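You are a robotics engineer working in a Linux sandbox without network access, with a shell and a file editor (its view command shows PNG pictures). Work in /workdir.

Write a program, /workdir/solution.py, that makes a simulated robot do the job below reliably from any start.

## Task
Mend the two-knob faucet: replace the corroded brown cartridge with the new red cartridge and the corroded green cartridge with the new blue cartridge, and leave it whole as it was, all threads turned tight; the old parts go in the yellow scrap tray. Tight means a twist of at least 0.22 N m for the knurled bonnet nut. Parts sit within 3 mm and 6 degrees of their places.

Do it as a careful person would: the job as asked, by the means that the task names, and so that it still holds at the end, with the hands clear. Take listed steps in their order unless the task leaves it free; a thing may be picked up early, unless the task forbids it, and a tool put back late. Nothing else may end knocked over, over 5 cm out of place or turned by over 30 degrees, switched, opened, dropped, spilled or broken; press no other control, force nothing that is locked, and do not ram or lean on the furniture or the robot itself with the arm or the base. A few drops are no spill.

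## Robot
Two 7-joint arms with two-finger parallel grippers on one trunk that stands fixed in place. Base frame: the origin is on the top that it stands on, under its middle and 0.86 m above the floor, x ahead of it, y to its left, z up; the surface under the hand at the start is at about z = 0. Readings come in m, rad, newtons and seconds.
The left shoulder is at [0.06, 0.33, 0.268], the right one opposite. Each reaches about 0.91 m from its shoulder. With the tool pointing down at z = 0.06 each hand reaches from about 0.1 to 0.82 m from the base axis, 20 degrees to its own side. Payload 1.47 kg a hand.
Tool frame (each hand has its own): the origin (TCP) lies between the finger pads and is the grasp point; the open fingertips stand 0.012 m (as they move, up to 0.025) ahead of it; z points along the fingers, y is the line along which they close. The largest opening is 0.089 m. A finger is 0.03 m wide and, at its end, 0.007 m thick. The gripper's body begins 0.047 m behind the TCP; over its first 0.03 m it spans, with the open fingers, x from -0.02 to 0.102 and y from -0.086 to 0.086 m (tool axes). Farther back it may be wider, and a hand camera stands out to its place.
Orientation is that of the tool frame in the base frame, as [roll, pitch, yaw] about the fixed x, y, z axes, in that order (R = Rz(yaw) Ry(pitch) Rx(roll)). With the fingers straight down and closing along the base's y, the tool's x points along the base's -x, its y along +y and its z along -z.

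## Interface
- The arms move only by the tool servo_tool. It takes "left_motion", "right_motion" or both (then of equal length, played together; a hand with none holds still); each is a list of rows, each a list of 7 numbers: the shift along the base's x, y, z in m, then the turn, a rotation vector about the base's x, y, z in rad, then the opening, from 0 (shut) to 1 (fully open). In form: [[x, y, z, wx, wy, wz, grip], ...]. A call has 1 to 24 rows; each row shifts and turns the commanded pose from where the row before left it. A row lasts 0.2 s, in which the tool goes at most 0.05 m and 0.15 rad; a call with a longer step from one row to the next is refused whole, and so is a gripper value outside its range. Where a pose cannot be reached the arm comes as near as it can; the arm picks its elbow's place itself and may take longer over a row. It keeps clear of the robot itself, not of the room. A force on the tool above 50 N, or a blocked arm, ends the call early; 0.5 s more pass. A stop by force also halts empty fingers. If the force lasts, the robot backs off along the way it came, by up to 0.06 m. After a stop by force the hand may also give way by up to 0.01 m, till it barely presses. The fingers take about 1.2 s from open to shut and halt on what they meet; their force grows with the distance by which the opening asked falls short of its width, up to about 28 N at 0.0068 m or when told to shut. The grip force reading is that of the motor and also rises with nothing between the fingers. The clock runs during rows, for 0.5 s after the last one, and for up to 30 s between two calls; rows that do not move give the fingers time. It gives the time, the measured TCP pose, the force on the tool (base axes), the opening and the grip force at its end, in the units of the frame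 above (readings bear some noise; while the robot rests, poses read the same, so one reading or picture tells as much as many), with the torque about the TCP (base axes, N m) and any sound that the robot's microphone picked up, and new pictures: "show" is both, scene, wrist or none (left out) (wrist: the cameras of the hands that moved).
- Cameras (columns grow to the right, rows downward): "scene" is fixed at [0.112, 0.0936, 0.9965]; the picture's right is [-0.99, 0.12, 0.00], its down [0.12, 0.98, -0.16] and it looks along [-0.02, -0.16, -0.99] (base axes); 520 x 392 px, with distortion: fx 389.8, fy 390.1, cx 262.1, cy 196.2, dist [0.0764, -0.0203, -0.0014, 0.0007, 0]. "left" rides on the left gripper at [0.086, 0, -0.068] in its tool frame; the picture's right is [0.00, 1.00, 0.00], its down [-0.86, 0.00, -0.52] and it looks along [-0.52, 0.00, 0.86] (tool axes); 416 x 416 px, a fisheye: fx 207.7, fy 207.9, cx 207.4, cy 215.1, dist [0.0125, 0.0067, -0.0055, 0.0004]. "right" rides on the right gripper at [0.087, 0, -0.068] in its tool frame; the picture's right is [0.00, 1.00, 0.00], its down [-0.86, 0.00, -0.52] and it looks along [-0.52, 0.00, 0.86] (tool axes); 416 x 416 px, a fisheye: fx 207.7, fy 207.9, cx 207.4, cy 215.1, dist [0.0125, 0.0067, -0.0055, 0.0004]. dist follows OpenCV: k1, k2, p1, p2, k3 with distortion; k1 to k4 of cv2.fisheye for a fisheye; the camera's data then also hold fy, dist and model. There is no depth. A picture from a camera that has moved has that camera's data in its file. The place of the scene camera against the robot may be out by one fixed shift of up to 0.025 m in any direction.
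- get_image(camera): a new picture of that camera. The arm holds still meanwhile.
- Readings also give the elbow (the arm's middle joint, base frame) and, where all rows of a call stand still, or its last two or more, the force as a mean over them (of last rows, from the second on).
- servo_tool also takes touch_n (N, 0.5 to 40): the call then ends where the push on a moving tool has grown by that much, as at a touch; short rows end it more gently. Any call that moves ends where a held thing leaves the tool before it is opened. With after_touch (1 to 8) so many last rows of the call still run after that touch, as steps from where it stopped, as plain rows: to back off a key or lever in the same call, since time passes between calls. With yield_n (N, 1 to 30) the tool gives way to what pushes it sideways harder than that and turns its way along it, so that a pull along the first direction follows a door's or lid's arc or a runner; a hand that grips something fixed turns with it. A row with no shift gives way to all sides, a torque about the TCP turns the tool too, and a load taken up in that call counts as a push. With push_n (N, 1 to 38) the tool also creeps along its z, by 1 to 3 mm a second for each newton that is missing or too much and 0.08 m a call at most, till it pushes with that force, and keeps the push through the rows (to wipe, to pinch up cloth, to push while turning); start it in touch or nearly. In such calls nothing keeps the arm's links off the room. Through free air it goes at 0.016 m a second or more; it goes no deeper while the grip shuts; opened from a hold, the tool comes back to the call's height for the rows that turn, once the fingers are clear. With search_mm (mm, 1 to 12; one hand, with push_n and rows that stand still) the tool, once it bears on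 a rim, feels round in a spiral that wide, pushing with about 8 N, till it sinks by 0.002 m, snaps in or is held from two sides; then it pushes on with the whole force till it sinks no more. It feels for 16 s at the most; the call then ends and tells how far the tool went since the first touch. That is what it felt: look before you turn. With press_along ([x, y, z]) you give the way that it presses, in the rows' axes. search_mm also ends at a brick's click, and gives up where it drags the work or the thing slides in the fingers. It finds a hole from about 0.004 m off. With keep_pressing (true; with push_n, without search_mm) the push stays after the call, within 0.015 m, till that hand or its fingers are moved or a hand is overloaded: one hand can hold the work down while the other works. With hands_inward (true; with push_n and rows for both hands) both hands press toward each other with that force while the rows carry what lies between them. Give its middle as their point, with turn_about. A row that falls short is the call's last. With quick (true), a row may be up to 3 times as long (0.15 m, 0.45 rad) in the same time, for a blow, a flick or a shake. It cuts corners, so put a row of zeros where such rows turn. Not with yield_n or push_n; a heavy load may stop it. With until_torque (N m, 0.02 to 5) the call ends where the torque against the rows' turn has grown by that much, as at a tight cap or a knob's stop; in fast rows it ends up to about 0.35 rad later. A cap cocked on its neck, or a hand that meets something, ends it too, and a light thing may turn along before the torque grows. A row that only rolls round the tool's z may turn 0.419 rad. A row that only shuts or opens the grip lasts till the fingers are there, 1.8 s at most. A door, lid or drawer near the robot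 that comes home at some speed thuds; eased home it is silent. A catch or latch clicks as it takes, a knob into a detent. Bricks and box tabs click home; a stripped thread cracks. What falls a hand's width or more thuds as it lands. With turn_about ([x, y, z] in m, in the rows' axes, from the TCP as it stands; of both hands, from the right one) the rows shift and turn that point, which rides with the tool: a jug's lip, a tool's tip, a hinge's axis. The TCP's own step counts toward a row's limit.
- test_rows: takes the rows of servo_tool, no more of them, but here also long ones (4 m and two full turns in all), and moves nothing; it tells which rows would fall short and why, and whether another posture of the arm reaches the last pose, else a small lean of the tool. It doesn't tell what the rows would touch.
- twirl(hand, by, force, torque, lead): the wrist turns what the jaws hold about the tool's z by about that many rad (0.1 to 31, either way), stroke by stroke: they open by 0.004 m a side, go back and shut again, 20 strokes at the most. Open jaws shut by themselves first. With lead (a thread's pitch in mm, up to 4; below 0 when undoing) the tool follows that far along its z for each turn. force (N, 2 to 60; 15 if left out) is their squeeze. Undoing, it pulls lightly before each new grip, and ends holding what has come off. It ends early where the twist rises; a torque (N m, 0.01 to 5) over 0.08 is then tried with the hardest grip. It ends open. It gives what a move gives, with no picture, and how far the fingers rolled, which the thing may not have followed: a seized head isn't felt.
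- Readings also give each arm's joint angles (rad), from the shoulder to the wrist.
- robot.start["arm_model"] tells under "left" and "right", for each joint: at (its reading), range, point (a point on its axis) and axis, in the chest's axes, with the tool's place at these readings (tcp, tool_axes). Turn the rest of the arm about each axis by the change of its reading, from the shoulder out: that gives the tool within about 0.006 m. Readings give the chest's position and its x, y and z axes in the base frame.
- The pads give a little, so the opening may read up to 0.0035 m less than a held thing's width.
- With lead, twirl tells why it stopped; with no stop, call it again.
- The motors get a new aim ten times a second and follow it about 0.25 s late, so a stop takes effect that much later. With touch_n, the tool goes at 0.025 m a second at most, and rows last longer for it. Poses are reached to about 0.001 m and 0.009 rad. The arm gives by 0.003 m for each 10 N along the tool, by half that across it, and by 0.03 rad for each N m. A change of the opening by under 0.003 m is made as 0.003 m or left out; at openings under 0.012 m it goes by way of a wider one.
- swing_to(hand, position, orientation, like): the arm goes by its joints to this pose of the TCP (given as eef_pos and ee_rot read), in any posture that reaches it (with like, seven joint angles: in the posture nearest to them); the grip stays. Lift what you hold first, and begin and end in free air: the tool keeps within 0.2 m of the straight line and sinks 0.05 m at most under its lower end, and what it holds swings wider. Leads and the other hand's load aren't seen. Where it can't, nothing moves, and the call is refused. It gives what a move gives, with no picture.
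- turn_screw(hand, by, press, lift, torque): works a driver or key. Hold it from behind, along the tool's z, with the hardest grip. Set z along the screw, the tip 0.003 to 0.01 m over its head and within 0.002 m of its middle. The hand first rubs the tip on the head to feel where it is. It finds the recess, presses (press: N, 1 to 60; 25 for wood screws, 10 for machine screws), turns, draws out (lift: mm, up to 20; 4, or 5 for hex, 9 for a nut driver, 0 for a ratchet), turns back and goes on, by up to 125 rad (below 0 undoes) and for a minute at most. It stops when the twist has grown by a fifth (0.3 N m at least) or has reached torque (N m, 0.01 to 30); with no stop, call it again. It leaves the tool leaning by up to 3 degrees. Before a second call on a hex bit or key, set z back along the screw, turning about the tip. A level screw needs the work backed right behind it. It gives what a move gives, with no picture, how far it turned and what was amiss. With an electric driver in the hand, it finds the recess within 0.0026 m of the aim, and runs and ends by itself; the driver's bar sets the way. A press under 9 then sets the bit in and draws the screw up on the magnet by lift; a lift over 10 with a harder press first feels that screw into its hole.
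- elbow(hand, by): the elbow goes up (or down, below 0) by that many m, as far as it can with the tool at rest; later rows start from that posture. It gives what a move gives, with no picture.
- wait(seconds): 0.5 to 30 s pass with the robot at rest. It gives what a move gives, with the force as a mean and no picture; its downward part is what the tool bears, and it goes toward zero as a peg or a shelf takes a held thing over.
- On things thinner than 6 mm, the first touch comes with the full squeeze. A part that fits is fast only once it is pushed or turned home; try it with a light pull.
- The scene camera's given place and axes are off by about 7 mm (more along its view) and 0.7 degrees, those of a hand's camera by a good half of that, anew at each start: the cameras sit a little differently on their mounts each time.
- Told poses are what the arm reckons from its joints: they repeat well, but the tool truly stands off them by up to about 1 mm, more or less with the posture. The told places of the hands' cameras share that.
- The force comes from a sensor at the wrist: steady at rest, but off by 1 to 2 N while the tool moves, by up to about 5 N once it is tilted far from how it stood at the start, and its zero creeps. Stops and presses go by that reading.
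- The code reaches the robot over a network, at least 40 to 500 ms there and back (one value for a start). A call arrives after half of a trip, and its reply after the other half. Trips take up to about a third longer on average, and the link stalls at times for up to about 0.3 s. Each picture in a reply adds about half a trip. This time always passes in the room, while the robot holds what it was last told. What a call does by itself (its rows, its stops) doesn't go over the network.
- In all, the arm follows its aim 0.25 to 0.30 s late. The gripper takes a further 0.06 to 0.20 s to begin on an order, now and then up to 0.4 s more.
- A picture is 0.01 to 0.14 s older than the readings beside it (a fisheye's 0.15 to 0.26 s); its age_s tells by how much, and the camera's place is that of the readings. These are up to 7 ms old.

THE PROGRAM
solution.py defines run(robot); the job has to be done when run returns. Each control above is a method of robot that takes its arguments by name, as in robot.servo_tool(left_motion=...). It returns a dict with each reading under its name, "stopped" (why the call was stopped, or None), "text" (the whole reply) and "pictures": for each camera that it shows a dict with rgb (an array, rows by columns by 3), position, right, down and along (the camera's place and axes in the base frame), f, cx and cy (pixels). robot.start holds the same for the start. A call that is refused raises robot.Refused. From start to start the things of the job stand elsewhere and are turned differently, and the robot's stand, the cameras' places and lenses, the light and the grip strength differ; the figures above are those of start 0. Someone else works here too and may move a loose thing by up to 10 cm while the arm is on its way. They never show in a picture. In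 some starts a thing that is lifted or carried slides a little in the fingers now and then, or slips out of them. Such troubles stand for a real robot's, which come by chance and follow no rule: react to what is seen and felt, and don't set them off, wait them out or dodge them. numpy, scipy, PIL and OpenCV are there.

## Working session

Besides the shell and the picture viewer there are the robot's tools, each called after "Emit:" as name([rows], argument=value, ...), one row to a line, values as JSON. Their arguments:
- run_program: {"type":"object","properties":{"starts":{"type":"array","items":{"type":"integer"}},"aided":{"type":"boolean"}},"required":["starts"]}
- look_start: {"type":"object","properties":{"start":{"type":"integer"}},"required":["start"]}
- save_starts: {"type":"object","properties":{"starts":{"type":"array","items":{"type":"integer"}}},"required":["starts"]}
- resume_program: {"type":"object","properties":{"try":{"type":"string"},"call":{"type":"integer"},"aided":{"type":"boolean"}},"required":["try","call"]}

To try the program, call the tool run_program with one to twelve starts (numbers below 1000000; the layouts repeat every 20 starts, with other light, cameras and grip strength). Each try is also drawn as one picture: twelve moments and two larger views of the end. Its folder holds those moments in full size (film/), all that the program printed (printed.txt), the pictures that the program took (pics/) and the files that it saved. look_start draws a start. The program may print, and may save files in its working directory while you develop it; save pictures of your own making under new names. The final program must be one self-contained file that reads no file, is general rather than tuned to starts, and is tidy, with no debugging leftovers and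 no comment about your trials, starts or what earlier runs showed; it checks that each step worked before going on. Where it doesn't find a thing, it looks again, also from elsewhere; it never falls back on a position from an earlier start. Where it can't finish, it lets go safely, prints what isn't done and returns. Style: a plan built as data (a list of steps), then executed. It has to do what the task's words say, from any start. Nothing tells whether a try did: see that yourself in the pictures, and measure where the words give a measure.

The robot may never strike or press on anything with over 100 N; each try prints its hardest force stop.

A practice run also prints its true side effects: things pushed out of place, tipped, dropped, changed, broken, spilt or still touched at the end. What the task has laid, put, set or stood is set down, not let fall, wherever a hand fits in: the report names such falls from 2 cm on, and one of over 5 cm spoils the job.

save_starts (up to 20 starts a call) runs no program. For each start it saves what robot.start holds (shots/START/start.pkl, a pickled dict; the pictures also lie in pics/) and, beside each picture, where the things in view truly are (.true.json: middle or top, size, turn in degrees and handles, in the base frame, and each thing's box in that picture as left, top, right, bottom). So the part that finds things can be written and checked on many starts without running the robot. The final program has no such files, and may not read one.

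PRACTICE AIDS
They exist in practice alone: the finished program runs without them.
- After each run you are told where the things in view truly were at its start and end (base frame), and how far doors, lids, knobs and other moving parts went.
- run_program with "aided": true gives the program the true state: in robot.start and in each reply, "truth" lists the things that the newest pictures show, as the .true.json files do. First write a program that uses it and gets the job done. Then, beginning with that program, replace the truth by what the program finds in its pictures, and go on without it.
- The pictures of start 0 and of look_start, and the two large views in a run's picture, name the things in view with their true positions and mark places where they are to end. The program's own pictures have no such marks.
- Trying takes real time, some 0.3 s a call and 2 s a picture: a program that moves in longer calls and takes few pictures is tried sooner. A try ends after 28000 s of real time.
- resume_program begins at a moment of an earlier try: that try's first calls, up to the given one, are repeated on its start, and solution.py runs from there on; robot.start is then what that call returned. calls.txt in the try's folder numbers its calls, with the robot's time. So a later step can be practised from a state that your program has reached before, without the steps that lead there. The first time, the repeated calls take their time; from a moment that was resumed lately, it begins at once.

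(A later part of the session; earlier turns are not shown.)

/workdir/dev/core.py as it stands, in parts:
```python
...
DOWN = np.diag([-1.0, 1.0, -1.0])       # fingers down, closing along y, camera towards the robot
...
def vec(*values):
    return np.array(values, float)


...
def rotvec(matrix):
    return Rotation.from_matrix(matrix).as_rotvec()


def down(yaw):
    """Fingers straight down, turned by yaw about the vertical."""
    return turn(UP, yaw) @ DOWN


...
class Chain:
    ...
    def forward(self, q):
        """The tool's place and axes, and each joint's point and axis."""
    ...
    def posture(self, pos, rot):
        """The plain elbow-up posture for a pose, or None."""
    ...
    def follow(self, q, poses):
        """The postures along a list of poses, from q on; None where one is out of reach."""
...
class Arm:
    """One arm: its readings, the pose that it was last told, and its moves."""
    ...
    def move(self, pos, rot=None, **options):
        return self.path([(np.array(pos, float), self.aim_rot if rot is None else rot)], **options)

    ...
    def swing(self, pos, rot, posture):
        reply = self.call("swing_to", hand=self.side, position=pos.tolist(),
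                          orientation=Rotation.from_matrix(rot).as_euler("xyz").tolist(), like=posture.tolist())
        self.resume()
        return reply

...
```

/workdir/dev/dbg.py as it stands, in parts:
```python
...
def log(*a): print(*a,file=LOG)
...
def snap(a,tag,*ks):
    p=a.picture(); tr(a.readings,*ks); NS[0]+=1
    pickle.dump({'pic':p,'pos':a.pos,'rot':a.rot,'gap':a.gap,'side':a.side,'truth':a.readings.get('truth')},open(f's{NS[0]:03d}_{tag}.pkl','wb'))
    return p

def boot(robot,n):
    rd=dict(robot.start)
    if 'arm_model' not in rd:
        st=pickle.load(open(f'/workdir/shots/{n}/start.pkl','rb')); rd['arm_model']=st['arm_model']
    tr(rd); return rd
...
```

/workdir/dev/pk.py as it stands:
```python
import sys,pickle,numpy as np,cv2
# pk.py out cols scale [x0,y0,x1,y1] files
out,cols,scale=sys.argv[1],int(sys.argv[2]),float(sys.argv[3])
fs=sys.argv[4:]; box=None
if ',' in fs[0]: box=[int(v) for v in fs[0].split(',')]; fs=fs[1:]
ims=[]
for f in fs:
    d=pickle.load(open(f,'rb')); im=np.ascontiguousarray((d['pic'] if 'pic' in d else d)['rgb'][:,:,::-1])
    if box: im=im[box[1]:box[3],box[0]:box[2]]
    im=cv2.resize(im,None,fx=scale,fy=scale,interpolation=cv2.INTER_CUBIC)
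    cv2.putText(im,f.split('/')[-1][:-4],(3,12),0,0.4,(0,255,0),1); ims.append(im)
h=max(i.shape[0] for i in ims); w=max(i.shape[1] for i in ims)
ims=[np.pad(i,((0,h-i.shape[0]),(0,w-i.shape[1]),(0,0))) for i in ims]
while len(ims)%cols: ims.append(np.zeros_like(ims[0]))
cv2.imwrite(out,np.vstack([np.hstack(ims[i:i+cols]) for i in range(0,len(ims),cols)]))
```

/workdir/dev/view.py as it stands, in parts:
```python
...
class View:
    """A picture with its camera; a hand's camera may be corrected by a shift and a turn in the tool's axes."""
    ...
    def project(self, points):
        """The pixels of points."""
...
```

```bash
cd /workdir; grep -l test_rows dev/*.py; grep -rh -i "would\|fall short" runs/00*/printed.txt runs/00*/log.txt 2>/dev/null | cut -c1-400 | sort | uniq -c | sort -rn | head -8; grep -h "out of reach" runs/012_start15/log.txt | sed 's/.*\["/["/' | cut -c1-500 | sort -u | head -5; python3 - <<'EOF'
import pickle,numpy as np
d=pickle.load(open('shots/5/start.pkl','rb'))
for s in ('left','right'):
    m=d['arm_model'][s]; print(s,np.round(m['range'],2).tolist()); print(np.round(m['axis'][:2],2).tolist(), np.round(m['axis'][6],2))
EOF
```

```text
      1 search r t 641.0 [ 0.3211 -0.0513  0.1675] e [0. 0. 0.] j7 2.99 F [ 0.2  0.7 -1.3] T [-0.03 -0.05 -0.01] g 0.0212 stopped in row 3 (right hand): it sank and bears again, or is held from two sides; the commanded pose is now the measured one ["right hand out of reach, approached as far as the arm can: row 3 (row 3: the arm would meet the robot's body; short by 0.0 m and 0.0 rad)", 'the right tool we
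      1 search r t 514.8 [ 0.3209 -0.0517  0.1505] e [0. 0. 0.] j7 2.98 F [-0.2 -0.1 -1.8] T [ 0.02 -0.01  0.01] g 0.0213 stopped in row 3 (right hand): it sank and bears again, or is held from two sides; the commanded pose is now the measured one ["right hand out of reach, approached as far as the arm can: row 3 (row 3: the arm would meet the robot's body; short by 0.0 m and 0.0 rad)", 'the right tool we
      1 cover on r t 775.3 [ 0.3238 -0.0576  0.2047] e [0. 0. 0.] j7 3.06 F [-0.3 -0.1 -2.3] T [ 0.04 -0.04  0.  ] g 0.0207 stopped in row 1 (right hand): the force on the tool changed by as much as was asked; the commanded pose now lies on the row's lin ["right hand out of reach, approached as far as the arm can: row 1 (row 1: the arm would meet the robot's body; short by 0.007 m and 0.0 rad)", 'stops so
      1 cover on r t 690.8 [ 0.324  -0.0518  0.2047] e [0. 0. 0.] j7 3.06 F [ 0.4  0.1 -2.3] T [0.01 0.04 0.  ] g 0.0207 stopped in row 1 (right hand): the force on the tool changed by as much as was asked; the commanded pose now lies on the row's lin ["right hand out of reach, approached as far as the arm can: row 1 (row 1: the arm would meet the robot's body; short by 0.007 m and 0.0 rad)", 'stops so fa
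      1 cover on r t 633.6 [ 0.3215 -0.0525  0.2112] e [0. 0. 0.] j7 3.05 F [ 0.3  0.4 -2.1] T [-0.03  0.03  0.01] g 0.0207 stopped in row 1 (right hand): the force on the tool changed by as much as was asked; the commanded pose now lies on the row's lin ["right hand out of reach, approached as far as the arm can: row 1 (row 1: the arm would meet the robot's body; short by 0.021 m and 0.0 rad)", 'stops so
      1 cover on r t 505.8 [ 0.3218 -0.0511  0.2066] e [0. 0. 0.] j7 3.06 F [ 0.2 -0.1 -2.3] T [0.01 0.03 0.  ] g 0.0207 stopped in row 1 (right hand): the force on the tool changed by as much as was asked; the commanded pose now lies on the row's lin ["right hand out of reach, approached as far as the arm can: row 1 (row 1: the arm would meet the robot's body; short by 0.011 m and 0.0 rad)", 'stops so fa
["right hand out of reach, approached as far as the arm can: row 1 (row 1: the arm would meet the robot's body; short by 0.008 m and 0.0 rad)"]
["right hand out of reach, approached as far as the arm can: row 1 (row 1: the arm would meet the robot's body; short by 0.013 m and 0.0 rad)"]
["right hand out of reach, approached as far as the arm can: row 1 (row 1: the arm would meet the robot's body; short by 0.014 m and 0.0 rad)"]
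["right hand out of reach, approached as far as the arm can: row 1 (row 1: the arm would meet the robot's body; short by 0.021 m and 0.0 rad)"]
["right hand out of reach, approached as far as the arm can: row 1 (row 1: the arm would meet the robot's body; short by 0.034 m and 0.0 rad)"]
left [[-3.05, 3.05], [-2.02, 2.06], [-3.05, 3.05], [-0.05, 3.16], [-3.05, 3.05], [-1.66, 3.11], [-3.05, 3.05]]
[[0.0, 0.0, -1.0], [0.88, 0.48, 0.0]] [-0.  0.  1.]
right [[-3.05, 3.05], [-2.02, 2.06], [-3.05, 3.05], [-0.05, 3.16], [-3.05, 3.05], [-1.66, 3.11], [-3.05, 3.05]]
[[0.0, 0.0, 1.0], [-1.0, 0.02, 0.0]] [-0. -0. -1.]
```

```bash
cd /workdir; cat > /tmp/e.py <<'EOF'
exec(open('/workdir/dev/off.py').read())
cal=pickle.load(open('/workdir/dev/cal009.pkl','rb'))
ims=[]
for s,pat,z in ((15,'s025_new',0.012),(15,'s026_pre',0.026),(15,'s016_body',0.04)):
    d=pickle.load(open(f'/workdir/runs/009_start{s}/{pat}.pkl','rb')); v=View(d['pic'],d['rot'],cal[s])
    F=vec(0.3357,-0.03,0)
    X,Y=np.meshgrid(np.arange(-0.17,0.17,0.001),np.arange(-0.3,0.12,0.001),indexing='ij')
    px=v.project(np.stack([X+F[0],Y+F[1],0*X+z],-1)).astype(np.float32)
    im=np.ascontiguousarray(cv2.remap(v.rgb,px[...,0],px[...,1],cv2.INTER_LINEAR)[:,:,::-1])
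    for x in np.arange(-0.15,0.17,0.05): r=int(round((x+0.17)*1000)); im[r,::3]=(0,255,0); cv2.putText(im,'%.2f'%x,(0,r-2),0,0.35,(0,255,0))
    for y in np.arange(-0.25,0.12,0.05): c=int(round((y+0.3)*1000)); im[::3,c]=(0,255,0); cv2.putText(im,'%.2f'%y,(c+2,10),0,0.35,(0,255,0))
    ims.append(im)
cv2.imwrite('/workdir/dev/m.png',cv2.resize(np.hstack(ims),None,fx=1.3,fy=1.3))
EOF
python3 /tmp/e.py
```

```text
(no output)
```

View /workdir/dev/m.png

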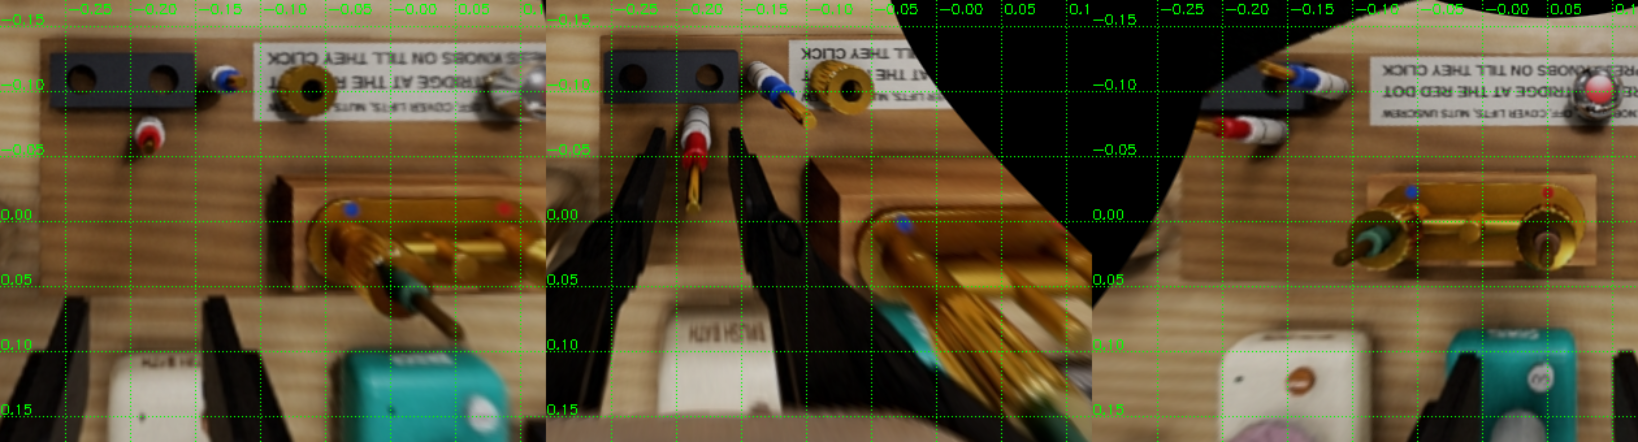

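```bash
cd /workdir; cat > dev/exp11.py <<'EOF'
def job(robot):
    rd=boot(robot,0)
    L,R=Arm(robot,rd,'left'),Arm(robot,rd,'right')
    for a,s in ((L,1),(R,-1)):
        p=vec(0.22,s*0.55,0.38); r=down(s*0.6); a.swing(p,r,a.chain.posture(p,r)); log(a.joints); snap(a,'rest')
    def test(a,poses):
        rows=[];pos,rot=a.aim,a.aim_rot
        for p,r in poses: rows.append([*(p-pos),*rotvec(r@rot.T),1]); pos,rot=p,r
        t=time.time(); rep=robot.test_rows(**{a.side+'_motion':np.array(rows).tolist()}); log({k:v for k,v in rep.items() if k not in('truth',)},round(time.time()-t,2))
        f=a.chain.follow(a.joints,poses); log('   mine',None if f is None else f[-1])
    a=R; p=vec(0.26,-0.15,0.27); a.swing(p,DOWN,a.chain.posture(p,DOWN)); log(a.joints); snap(a,'sweep')
    test(a,[(vec(0.3,-0.1,0.1),DOWN)])
    test(a,[(vec(0.3,-0.1,0.1),DOWN),(vec(0.096,-0.238,0.1),DOWN),(vec(0.096,-0.238,0.03),DOWN)])
    test(a,[(vec(0.3,-0.1,0.1),down(1.2))])
    for y in (-1.5,-3):
        test(a,[(vec(0.26,-0.15,0.2),down(y/2)),(vec(0.1,-0.076,0.2),down(y)),(vec(0.1,-0.076,0.03),down(y))])
    p=vec(0.42,-0.15,0.27); a.move(p); log(a.joints); snap(a,'sweep')
    p=vec(0.42,-0.35,0.27); a.move(p); log(a.joints); snap(a,'sweep')
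    p=vec(0.26,-0.15,0.27); a.move(p); log(a.joints)
    log(a.chain.forward(a.joints)[2])
EOF
cat dev/core.py dev/dbg.py dev/exp11.py > solution.py
```

```text
(no output)
```

Emit:
run_program(starts=[0], aided=true)

```text
start 0: the program ran to its end; ended at 29 s after 16 calls; force stops 0; side effects: none; picture: runs/014_start0/film.png
truly, at the start (base frame, m): new red cartridge middle [0.096, -0.238, 0.01], turned -89.0 degrees; new blue cartridge middle [0.134, -0.143, 0.03], turned 150.0 degrees; chrome spout cover middle [0.251, 0.02, 0.096], turned -90.0 degrees; red faucet knob middle [0.285, 0.071, 0.106], turned -90.0 degrees; blue faucet knob middle [0.285, -0.031, 0.106], turned -90.0 degrees; scrap top [0.295, 0.228, 0.016], turned -90.0 degrees; yellow scrap tray middle [0.295, 0.228, 0.023], turned -90.0 degrees; shaker start key middle [0.41, 0.065, 0.035], slid to -0.0 (shut 0.0, open 0.003); shaker cradle middle [0.455, 0.048, 0.049], turned to -0.0 degrees (shut 0.0, open 8.0); faucet body middle [0.285, 0.02, 0.045], turned -90.0 degrees; brush washer key middle [0.41, -0.12, 0.038], slid to -0.0 (shut 0.0, open 0.003); battery charger middle [0.493, 0.2, 0.024], turned -90.0 degrees; rechargeable battery middle [0.486, 0.004, 0.058], turned 0.0 degrees; brush washer plug middle [0.676, 0.16, 0.192], turned -90.0 degrees; battery charger plug middle [0.676, 0.22, 0.192], turned -90.0 degrees; polish shaker middle [0.448, 0.04, 0.03], turned -90.0 degrees
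truly, at the end (base frame, m): new red cartridge middle [0.096, -0.238, 0.01], turned -89.0 degrees; new blue cartridge middle [0.134, -0.143, 0.03], turned 150.0 degrees; chrome spout cover middle [0.251, 0.02, 0.096], turned -90.0 degrees; red faucet knob middle [0.285, 0.071, 0.106], turned -90.0 degrees; blue faucet knob middle [0.285, -0.031, 0.106], turned -90.0 degrees; scrap top [0.295, 0.228, 0.016], turned -90.0 degrees; brush washer key middle [0.41, -0.12, 0.038], slid to -0.0 (shut 0.0, open 0.003); faucet body middle [0.285, 0.02, 0.045], turned -90.0 degrees; faucet repair board middle [0.245, 0.02, 0.02], turned -90.0 degrees; brush washer middle [0.463, -0.14, 0.073], turned -90.0 degrees; filling jug middle [0.257, 0.679, 0.063], turned 100.0 degrees; rechargeable battery middle [0.486, 0.004, 0.058], turned 0.0 degrees; shaker start key middle [0.41, 0.065, 0.035], slid to -0.0 (shut 0.0, open 0.003); shaker cradle middle [0.455, 0.048, 0.049], turned to -0.0 degrees (shut 0.0, open 8.0); polish shaker middle [0.448, 0.04, 0.03], turned -90.0 degrees; gel nail swatch middle [0.222, 0.48, 0.004], turned 0.0 degrees
truly, parts that move: shaker start key slides from 0 (shut) to 3 (open) mm: -0 at the start, -0 to -0 on the way, -0 at the end; shaker cradle turns from 0 (shut) to 8 (open) degrees: -0 at the start, -0 to -0 on the way, -0 at the end; brush washer key slides from 0 (shut) to 3 (open) mm: -0 at the start, -0 to -0 on the way, -0 at the end; nail lamp timer key slides from 0 (shut) to 3 (open) mm: -0 at the start, -0 to -0 on the way, -0 at the end; wax warmer lid turns from 0 (shut) to 105 (open) degrees: -0 at the start, -0 to -0 on the way, -0 at the end; wax warmer dial turns from 0 (shut) to 200 (open) degrees: 0 at the start, 0 to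 0 on the way, 0 at the end; flosser switch turns from 0 (shut) to 50 (open) degrees: -0 at the start, -0 to -0 on the way, -0 at the end
```

```bash
cd /workdir; cut -c1-700 runs/014_start0/log.txt; cd runs/014_start0;  python3 ../../dev/pk.py ../../dev/m.png 4 1 s001*.pkl s002*.pkl s003*.pkl s004*.pkl
```

```text
[-0.974 -0.674  0.021  2.187  0.014  1.627  2.782]
[-0.967 -0.672  0.014  2.185  0.012  1.628  2.782]
[ 0.75  -0.737 -0.012  2.541 -0.012  1.339 -2.396]
{'stopped': None, 'text': 'every row is in reach', 'every row is in reach': '', 'pictures': {}} 0.19
   mine [ 0.7635 -0.2399  0.0008  2.7041  0.0005  0.6774 -2.3776]
{'stopped': None, 'text': 'right hand would fall short: row 2, 3 (row 2: joint 2, 4 at its end (1 is at the shoulder); short by 0.047 m and 0.0 rad; no clear posture reaches the last pose from here)', 'right hand would fall short': 'row 2, 3 (row 2: joint 2, 4 at its end (1 is at the shoulder); short by 0.047 m and 0.0 rad; no clear posture reaches the last pose from here)', 'pictures': {}} 0.33
   mine None
{'stopped': None, 'text': 'every row is in reach', 'every row is in reach': '', 'pictures': {}} 0.2
   mine None
{'stopped': None, 'text': 'every row is in reach', 'every row is in reach': '', 'pictures': {}} 0.36
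   mine [ 0.5357 -0.4064  1.0958  2.9503  0.7853  0.5205 -0.7598]
{'stopped': None, 'text': 'every row is in reach', 'every row is in reach': '', 'pictures': {}} 0.59
   mine [ 0.2498 -0.9422  1.4575  2.884   1.2829  0.9939  0.4147]
[ 0.693 -0.253 -0.206  2.176 -0.058  1.215 -2.627]
[ 0.503 -0.452 -0.473  2.306 -0.209  1.251 -3.005]
[ 0.693 -0.737  0.03   2.539  0.021  1.337 -2.429]
[[ 0.06   -0.33    0.268 ]
 [ 0.06   -0.33    0.268 ]
 [-0.0914 -0.4558  0.485 ]
 [-0.0626 -0.4298  0.5203]
 [ 0.2025 -0.1995  0.5171]
 [ 0.2025 -0.1995  0.5171]
 [ 0.2602 -0.1498  0.4203]]
```

View /workdir/dev/m.png

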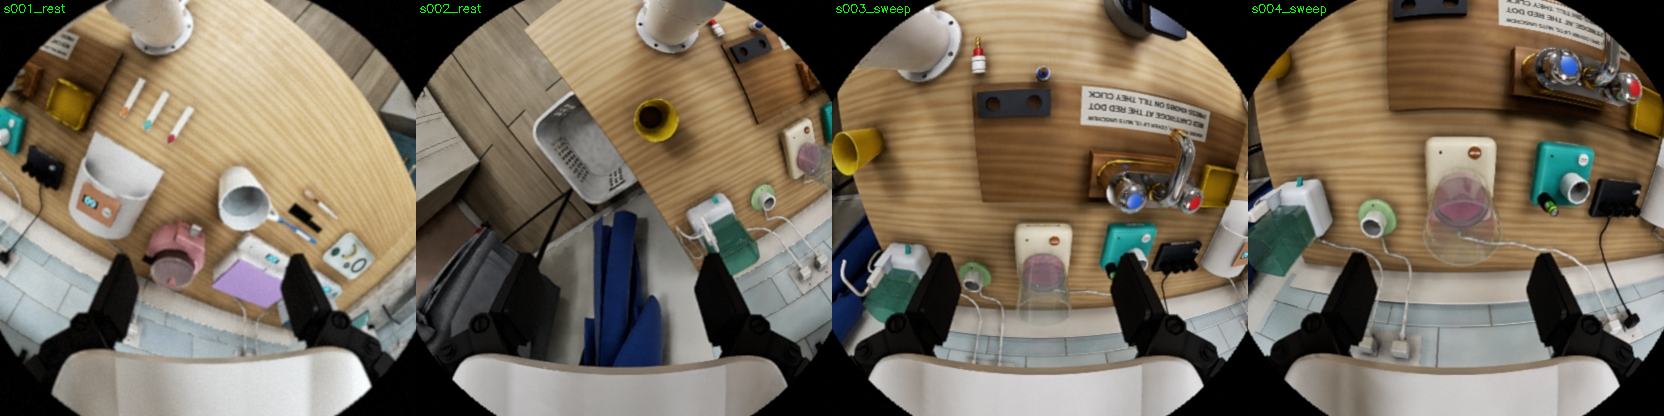

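```bash
cd /workdir && ls -la . dev && cat dev/core.py dev/view.py
```

```text
.:
total 40
drwxr-xr-x  7 agent agent  4096 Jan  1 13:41 .
drwxr-xr-x 22 root  root   4096 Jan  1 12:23 ..
drwxr-xr-x  2 agent agent  4096 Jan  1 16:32 dev
drwxr-xr-x  2 agent agent  4096 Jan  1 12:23 pics
drwxr-xr-x 23 agent agent  4096 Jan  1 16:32 runs
drwxr-xr-x 22 agent agent  4096 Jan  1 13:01 shots
-rw-r--r--  1 agent agent 10686 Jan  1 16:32 solution.py
drwxr-xr-x  3 agent agent  4096 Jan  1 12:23 start0

dev:
total 7984
drwxr-xr-x 2 agent agent    4096 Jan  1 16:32 .
drwxr-xr-x 7 agent agent    4096 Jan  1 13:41 ..
-rw-r--r-- 1 agent agent     602 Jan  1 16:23 cal009.pkl
-rw-r--r-- 1 agent agent    7734 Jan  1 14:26 core.py
-rw-r--r-- 1 agent agent    1668 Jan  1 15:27 dbg.py
-rw-r--r-- 1 agent agent    1225 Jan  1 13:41 exp1.py
-rw-r--r-- 1 agent agent    2460 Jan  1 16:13 exp10.py
-rw-r--r-- 1 agent agent    1284 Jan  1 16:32 exp11.py
-rw-r--r-- 1 agent agent    1076 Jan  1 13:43 exp2.py
-rw-r--r-- 1 agent agent    1194 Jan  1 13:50 exp3.py
-rw-r--r-- 1 agent agent     660 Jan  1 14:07 exp4.py
-rw-r--r-- 1 agent agent    1555 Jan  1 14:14 exp5.py
-rw-r--r-- 1 agent agent    1625 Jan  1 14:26 exp6.py
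-rw-r--r-- 1 agent agent    7836 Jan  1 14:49 exp7.py
-rw-r--r-- 1 agent agent    2081 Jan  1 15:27 exp8.py
-rw-r--r-- 1 agent agent    2594 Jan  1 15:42 exp9.py
-rwxr-xr-x 1 agent agent     215 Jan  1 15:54 lg.sh
-rw-r--r-- 1 agent agent    2997 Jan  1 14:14 lib0.py
-rw-r--r-- 1 agent agent 1060640 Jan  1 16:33 m.png
-rw-r--r-- 1 agent agent     771 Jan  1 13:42 mont.py
-rw-r--r-- 1 agent agent    1814 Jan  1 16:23 off.py
-rw-r--r-- 1 agent agent     841 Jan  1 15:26 pk.py
-rw-r--r-- 1 agent agent 2115639 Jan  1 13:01 sc0.png
-rw-r--r-- 1 agent agent 2069216 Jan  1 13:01 sc1.png
-rw-r--r-- 1 agent agent 2090735 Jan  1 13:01 sc2.png
-rw-r--r-- 1 agent agent  731870 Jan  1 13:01 sc3.png
-rw-r--r-- 1 agent agent    2181 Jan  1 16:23 view.py
import math

import cv2
import numpy as np
from scipy.optimize import least_squares
from scipy.spatial.transform import Rotation

FULL_GAP = 0.0887
UP = np.array([0.0, 0.0, 1.0])
DOWN = np.diag([-1.0, 1.0, -1.0])       # fingers down, closing along y, camera towards the robot


class Trouble(Exception):
    """A step did not work."""


# ---------------------------------------------------------------- geometry

def vec(*values):
    return np.array(values, float)


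def unit(v):
    return np.asarray(v, float) / np.linalg.norm(v)


def turn(axis, angle):
    """The rotation matrix about a unit axis."""
    x, y, z = axis
    k = np.array([[0, -z, y], [z, 0, -x], [-y, x, 0]], float)
    return np.eye(3) + math.sin(angle) * k + (1 - math.cos(angle)) * (k @ k)


def rotvec(matrix):
    return Rotation.from_matrix(matrix).as_rotvec()


def down(yaw):
    """Fingers straight down, turned by yaw about the vertical."""
    return turn(UP, yaw) @ DOWN


def at_height(point, z):
    return vec(point[0], point[1], z)


def tip_reach(gap):
    """How far the fingertips stand ahead of the TCP at this opening."""
    return math.sqrt(0.055 ** 2 - (gap / 2 - 0.009) ** 2) - 0.030


# ---------------------------------------------------------------- kinematics

class Chain:
    """Forward and inverse kinematics of one arm."""

    def __init__(self, model, chest):
        self.at = np.array(model["at"])
        self.low, self.high = np.array(model["range"]).T
        self.points = np.array(model["point"]) + chest
        self.axes = np.array([unit(a) for a in model["axis"]])
        self.tcp = np.array(model["tcp"]) + chest
        self.rot = Rotation.from_matrix(np.array(model["tool_axes"]).T).as_matrix()

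    def forward(self, q):
        """The tool's place and axes, and each joint's point and axis."""
        rot, shift = np.eye(3), np.zeros(3)
        points, axes = np.empty((7, 3)), np.empty((7, 3))
        for i in range(7):
            points[i], axes[i] = rot @ self.points[i] + shift, rot @ self.axes[i]
            step = turn(axes[i], q[i] - self.at[i])
            rot, shift = step @ rot, step @ (shift - points[i]) + points[i]
        return rot @ self.tcp + shift, rot @ self.rot, points, axes

    def solve(self, pos, rot, q, rounds=30):
        """Joint angles near q that give this pose, or None."""
        q = np.array(q, float)
        for _ in range(rounds):
            p, r, points, axes = self.forward(q)
            error = np.concatenate([pos - p, 0.25 * rotvec(rot @ r.T)])
            size = np.linalg.norm(error)
            if size < 4e-4:
                return q
            jac = np.vstack([np.cross(axes, p - points).T, 0.25 * axes.T])
            error *= min(1.0, 0.12 / size)
            step = jac.T @ np.linalg.solve(jac @ jac.T + 2e-4 * np.eye(6), error)
            q = np.clip(q + step, self.low + 0.04, self.high - 0.04)
        return None

    def margin(self, q):
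        return float(np.min(np.minimum(q - self.low, self.high - q)))

    def posture(self, pos, rot):
        """The plain elbow-up posture for a pose, or None."""
        wrist = pos - 0.22 * rot[:, 2] - self.points[0]
        q = vec(math.atan2(wrist[1], wrist[0]) * self.axes[0][2], -0.3, 0, 2.1, 0, 1.3, 0)
        _, r, _, axes = self.forward(q)
        level = rot[:, 1] - axes[6] * (rot[:, 1] @ axes[6])
        q[6] = math.atan2(np.cross(r[:, 1], level) @ axes[6], r[:, 1] @ level)
        return self.solve(pos, rot, np.clip(q, self.low + 0.05, self.high - 0.05), rounds=50)

    def follow(self, q, poses):
        """The postures along a list of poses, from q on; None where one is out of reach."""
        postures = []
        pos, rot = self.forward(q)[:2]
        for goal, goal_rot in poses:
            spin = rotvec(goal_rot @ rot.T)
            count = max(1, math.ceil(np.linalg.norm(goal - pos) / 0.1), math.ceil(np.linalg.norm(spin) / 0.5))
            for part in np.arange(1, count + 1) / count:
                q = self.solve(pos + part * (goal - pos), Rotation.from_rotvec(part * spin).as_matrix() @ rot, q, 12)
                if q is None:
                    return None
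                postures.append(q)
            pos, rot = goal, goal_rot
        return postures


# ---------------------------------------------------------------- the arms

class Arm:
    """One arm: its readings, the pose that it was last told, and its moves."""

    def __init__(self, robot, readings, side):
        self.robot, self.readings, self.side = robot, readings, side
        self.chain = Chain(readings["arm_model"][side], np.array(readings["chest position"]))
        self.opening = min(1.0, self.gap / FULL_GAP)
        self.resume()

    pos = property(lambda self: np.array(self.readings[self.side + "_eef_pos"]))
    rot = property(lambda self: Rotation.from_euler("xyz", self.readings[self.side + "_ee_rot"]).as_matrix())
    force = property(lambda self: np.array(self.readings[self.side + "_wrist_force"]))
    torque = property(lambda self: np.array(self.readings[self.side + "_ft_torque"]))
    gap = property(lambda self: self.readings[self.side + "_finger_gap"])
    joints = property(lambda self: np.array(self.readings[self.side + "_joint angles"]))

    def resume(self):
        """Take the measured pose as the one last told."""
        self.aim, self.aim_rot = self.pos, self.rot

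    def call(self, control, **arguments):
        reply = getattr(self.robot, control)(**arguments)
        self.readings.update(reply)
        return reply

    def play(self, rows, **options):
        """Run rows of servo_tool and keep track of the pose that they ask for."""
        for first in range(0, len(rows), 24):
            part = np.array(rows[first:first + 24], float)
            reply = self.call("servo_tool", **{self.side + "_motion": part.tolist()}, **options)
            self.opening = float(part[-1, 6])
            if reply["stopped"] or "out of reach" in reply["text"] or {"yield_n", "push_n"} & set(options):
                self.resume()
                if reply["stopped"] or "out of reach" in reply["text"]:
                    break
                continue
            for row in part:
                self.aim = self.aim + row[:3]
                self.aim_rot = Rotation.from_rotvec(row[3:6]).as_matrix() @ self.aim_rot
        return reply

    def rows_to(self, poses, opening, step):
        rows, pos, rot = [], self.aim, self.aim_rot
        for goal, goal_rot in poses:
            shift, spin = goal - pos, rotvec(goal_rot @ rot.T)
            count = max(1, math.ceil(np.linalg.norm(shift) / step), math.ceil(np.linalg.norm(spin) / 0.145))
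            rows += [[*(shift / count), *(spin / count), opening]] * count
            pos, rot = goal, goal_rot
        return rows

    def path(self, poses, gap=None, step=0.04, **options):
        """Go in straight lines through these poses."""
        opening = self.opening if gap is None else min(1.0, gap / FULL_GAP)
        return self.play(self.rows_to(poses, opening, step), **options)

    def move(self, pos, rot=None, **options):
        return self.path([(np.array(pos, float), self.aim_rot if rot is None else rot)], **options)

    def shift(self, by, **options):
        return self.move(self.aim + by, **options)

    def jaws(self, gap):
        return self.play([[0, 0, 0, 0, 0, 0, min(1.0, gap / FULL_GAP)]])

    def swing(self, pos, rot, posture):
        reply = self.call("swing_to", hand=self.side, position=pos.tolist(),
                          orientation=Rotation.from_matrix(rot).as_euler("xyz").tolist(), like=posture.tolist())
        self.resume()
        return reply

    def picture(self):
        return self.call("get_image", camera=self.side)["pictures"][self.side]

# ---------------------------------------------------------------- cameras

class View:
    """A picture with its camera; a hand's camera may be corrected by a shift and a turn in the tool's axes."""

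    def __init__(self, picture, tool=np.eye(3), correction=np.zeros(6)):
        self.picture, self.tool = picture, tool
        self.rgb = picture["rgb"]
        self.fisheye = len(picture["dist"]) == 4
        self.focal, self.middle = vec(picture["f"], picture["fy"]), vec(picture["cx"], picture["cy"])
        self.origin = np.array(picture["position"]) + tool @ correction[:3]
        axes = np.array([picture["right"], picture["down"], picture["along"]], float)
        self.axes = axes @ Rotation.from_rotvec(tool @ correction[3:]).as_matrix().T
        self.maps = {}

    def project(self, points):
        """The pixels of points."""
        local = (np.asarray(points, float) - self.origin) @ self.axes.T
        k = self.picture["dist"]
        if self.fisheye:
            off = np.hypot(local[..., 0], local[..., 1]) + 1e-9
            angle = np.minimum(np.arctan2(off, local[..., 2]), 1.5)
            plane = local[..., :2] * (angle * np.polyval([*k[::-1], 1], angle ** 2) / off)[..., None]
        else:
            plane = local[..., :2] / np.maximum(local[..., 2:], 0.05)
            plane = plane * np.polyval([k[4], k[1], k[0], 1], np.minimum((plane ** 2).sum(-1), 1.0))[..., None]
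        return plane * self.focal + self.middle

    def ray(self, pixel):
        """The direction in which a pixel looks."""
        plane = (np.asarray(pixel, float) - self.middle) / self.focal
        k = self.picture["dist"]
        terms = [*k[::-1], 1] if self.fisheye else [k[4], k[1], k[0], 1]
        off = size = np.linalg.norm(plane) + 1e-9
        for _ in range(6):
            size = off / np.polyval(terms, size ** 2)
        angle = size if self.fisheye else math.atan(size)
        return vec(*(plane / off * math.sin(angle)), math.cos(angle)) @ self.axes

    def on_level(self, pixel, z):
        """The point at this height that a pixel shows."""
        ray = self.ray(pixel)
        return self.origin + ray * (z - self.origin[2]) / min(ray[2], -0.05)
```

```bash
cd /workdir && cat dev/dbg.py dev/off.py /tmp/c.py dev/lg.sh dev/pk.py dev/mont.py
```

```text
import pickle, time, traceback
np.set_printoptions(precision=4, suppress=True, linewidth=200)
LOG=open('log.txt','a',buffering=1)
def log(*a): print(*a,file=LOG)
def say(a, tag=''):
    l=a.readings; h=a.side
    log(tag,h[0],'t',l['time'],a.pos,'e',np.round((a.aim-a.pos)*1000,1),'j7 %.2f'%a.joints[6],'F',a.force,'T',a.torque,'g',a.gap,(l['stopped'] or '')[11:70],[x for x in l['text'].split('\n') if not x.startswith(('left_','right_','chest','time','stopped','taken','stops so')) and 'joints allow' not in x] or '')
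TRUTH={}
def tr(readings,*ks):
    for v in readings.get('truth',[]):
        TRUTH[v['name']]=v
        if any(k in v['name'] for k in ks): log('   ',v['name'],v.get('centre'),v.get('yaw'),v.get('tilt'),v.get('foot_top_z'))
NS=[0]
def snap(a,tag,*ks):
    p=a.picture(); tr(a.readings,*ks); NS[0]+=1
    pickle.dump({'pic':p,'pos':a.pos,'rot':a.rot,'gap':a.gap,'side':a.side,'truth':a.readings.get('truth')},open(f's{NS[0]:03d}_{tag}.pkl','wb'))
    return p

def boot(robot,n):
    rd=dict(robot.start)
    if 'arm_model' not in rd:
        st=pickle.load(open(f'/workdir/shots/{n}/start.pkl','rb')); rd['arm_model']=st['arm_model']
    tr(rd); return rd
def C(n): return vec(*TRUTH[n]['centre'])
def held(a,tag,name):
    snap(a,tag)
    c=[v for v in a.readings['truth'] if v['name']==name]
    if c:
        v=min(c,key=lambda v:np.linalg.norm(vec(*v['centre'])-a.pos))
        log('HELD',tag,name,np.round(a.rot.T@(vec(*v['centre'])-a.pos)*1000,1),'tilt',v['tilt'],'yaw',v['yaw'],'gap',a.gap, 'z',v['centre'][2])
    else: log('HELD',tag,name,'not seen',a.gap)
def run(robot):
    try: job(robot)
    except Exception: traceback.print_exc()
import glob,pickle,json,os
exec(open('/workdir/dev/core.py').read()); exec(open('/workdir/dev/view.py').read())
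np.set_printoptions(precision=4, suppress=True, linewidth=200)
def snaps(run,pat='*'):
    for f in sorted(glob.glob(f'/workdir/runs/{run}/s[0-9][0-9][0-9]_{pat}.pkl')):
        d=pickle.load(open(f,'rb')); d['file']=f; d['T']={}
        for t in d.get('truth') or []: d['T'].setdefault(t['name'],[]).append(t)
        yield d
def hsv(rgb): return cv2.cvtColor(np.asarray(rgb,np.float32).reshape(-1,1,3)/255,cv2.COLOR_RGB2HSV).reshape(np.shape(rgb))
def blobs(mask,minn=5):
    n,l,st,ce=cv2.connectedComponentsWithStats(mask.astype(np.uint8))
    return [(ce[i],st[i,4]) for i in range(1,n) if st[i,4]>=minn]
def truecal(run,side):
    obs=[]
    for d in snaps(run):
        if d['side']!=side: continue
        v=View(d['pic'],d['rot']); c=v.rgb.astype(float)
        for col,m in (('red',c[...,0]>1.7*np.maximum(c[...,1],c[...,2])+10),('blue',c[...,2]>1.5*c[...,0]+20)):
            if col=='red': m&=c[...,1]<1.35*c[...,2]+8
            for t in d['T'].get(col+' faucet knob',[]):
                if t['tilt']>1: continue
                P=vec(*t['centre'])+vec(0,0,0.016); px=v.project(P); dist=np.linalg.norm(P-v.origin)
                if np.linalg.norm(px-v.middle)>170: continue
                area=np.pi*(0.009*208/dist)**2*(v.origin[2]-P[2])/dist
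                b=[(ce,n) for ce,n in blobs(m) if np.linalg.norm(ce-px)<20 and 0.75*area<n<1.5*area]
                if b: obs.append((d,P,b[0][0],dist))
    def res(x): return np.concatenate([(View(d['pic'],d['rot'],x).project(P)-ce)*dist/208*1000 for d,P,ce,dist in obs]+[x[:3]/0.004*0.5,x[3:]/0.007*0.5])
    r=least_squares(res,np.zeros(6),loss='soft_l1',f_scale=0.7,x_scale=0.003)
    return r.x,len(obs),np.sqrt(np.mean(r.fun[:-6]**2))
exec(open('/workdir/dev/off.py').read())
from scipy.optimize import minimize
cal=pickle.load(open('/workdir/dev/cal009.pkl','rb'))
def ramp(v,m,w): return np.clip((v-m)/w,-1,1)
def cmap(v,name):
    if name not in v.maps:
        r,g,b=np.moveaxis(v.rgb.astype(np.float32),2,0); top=np.maximum(np.maximum(r,g),b); lit=np.clip((top-22)/25,0,1); top=top+10
        m={'red':lambda:ramp((r-g-abs(g-b))/top,0.3,0.2)*lit,'blue':lambda:ramp((b-np.maximum(r,g))/top,0.17,0.2)*lit,
           'white':lambda:ramp((np.minimum(np.minimum(r,g),b)+10)/top,0.72,0.15)*lit,'brass':lambda:ramp((g-b)/top,0.40,0.08)*lit,'dark':lambda:ramp(-top,-65,30)}[name]()
        v.maps[name]=m
    return v.maps[name]
A=np.linspace(0,2*np.pi,20,endpoint=False); CIR=np.stack([np.cos(A),np.sin(A),0*A],1)
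def cyl(r,z0,z1): return np.vstack([CIR*r+[0,0,z0],CIR*r+[0,0,z1]])
class Canvas:
    def __init__(s,v,c,rad):
        s.v=v; px=v.project(c); h=int(rad*v.focal[0]/np.linalg.norm(c-v.origin)*1.3)+4; s.z=4
        s.M=np.array([[s.z,0,-(px[0]-h)*s.z],[0,s.z,-(px[1]-h)*s.z]]); s.n=2*h*s.z; s.m={}
    def score(s,pieces):
        free=np.ones((s.n,s.n),np.uint8); t=0; area=0
        for P,c,w in sorted(pieces,key=lambda p:np.linalg.norm(p[0].mean(0)-s.v.origin)):
            px=s.v.project(P)*s.z+s.M[:,2]; hull=cv2.convexHull(np.round(px*16).astype(np.int32))
            m=np.zeros_like(free); cv2.fillConvexPoly(m,hull,1,8,4); m&=free; free^=m
            if w:
                if c not in s.m: s.m[c]=cv2.warpAffine(cmap(s.v,c),s.M,(s.n,s.n))
                n=cv2.countNonZero(m); t+=w*n*cv2.mean(s.m[c],m)[0]; area+=w*n
        return t/s.z**2,area/s.z**2
def nm(f,n,step):
    r=minimize(f,np.zeros(n),method='Nelder-Mead',options={'initial_simplex':np.vstack([np.zeros(n),np.diag(step)]),'xatol':3e-5,'fatol':0.05,'maxfev':400}); return r.x,r.fun
#!/bin/bash
cut -c1-${W:-230} "$1" | sed -e 's/ \([rl]\) t \([0-9]*\)[.0-9]* / \1\2 /; s/  */ /g; s/e \[0. 0. 0.\] //; s/row [0-9]* ([a-z]* hand): //; s/the force on the tool changed.*/TOUCH/; s/\[ /[/g; s/ \]/]/g'
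import sys,pickle,numpy as np,cv2
# pk.py out cols scale [x0,y0,x1,y1] files
out,cols,scale=sys.argv[1],int(sys.argv[2]),float(sys.argv[3])
fs=sys.argv[4:]; box=None
if ',' in fs[0]: box=[int(v) for v in fs[0].split(',')]; fs=fs[1:]
ims=[]
for f in fs:
    d=pickle.load(open(f,'rb')); im=np.ascontiguousarray((d['pic'] if 'pic' in d else d)['rgb'][:,:,::-1])
    if box: im=im[box[1]:box[3],box[0]:box[2]]
    im=cv2.resize(im,None,fx=scale,fy=scale,interpolation=cv2.INTER_CUBIC)
    cv2.putText(im,f.split('/')[-1][:-4],(3,12),0,0.4,(0,255,0),1); ims.append(im)
h=max(i.shape[0] for i in ims); w=max(i.shape[1] for i in ims)
ims=[np.pad(i,((0,h-i.shape[0]),(0,w-i.shape[1]),(0,0))) for i in ims]
while len(ims)%cols: ims.append(np.zeros_like(ims[0]))
cv2.imwrite(out,np.vstack([np.hstack(ims[i:i+cols]) for i in range(0,len(ims),cols)]))
import sys, cv2, numpy as np
# usage: mont.py out cols scale [crop x0,y0,x1,y1] files...
out, cols, sc = sys.argv[1], int(sys.argv[2]), float(sys.argv[3]); a = sys.argv[4:]
crop=None
if a[0].count(',')==3: crop=[int(x) for x in a[0].split(',')]; a=a[1:]
ims=[]
for f in a:
    im=cv2.imread(f)
    if crop: im=im[crop[1]:crop[3],crop[0]:crop[2]]
    im=cv2.resize(im,None,fx=sc,fy=sc,interpolation=cv2.INTER_CUBIC if sc>1 else cv2.INTER_AREA)
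    cv2.putText(im,f.split('/')[-1][:-4],(3,12),0,0.4,(0,255,0),1)
    ims.append(im)
H=max(i.shape[0] for i in ims); W=max(i.shape[1] for i in ims)
rows=(len(ims)+cols-1)//cols
M=np.zeros((H*rows,W*cols,3),np.uint8)
for k,i in enumerate(ims): M[k//cols*H:k//cols*H+i.shape[0],k%cols*W:k%cols*W+i.shape[1]]=i
cv2.imwrite(out,M)
```

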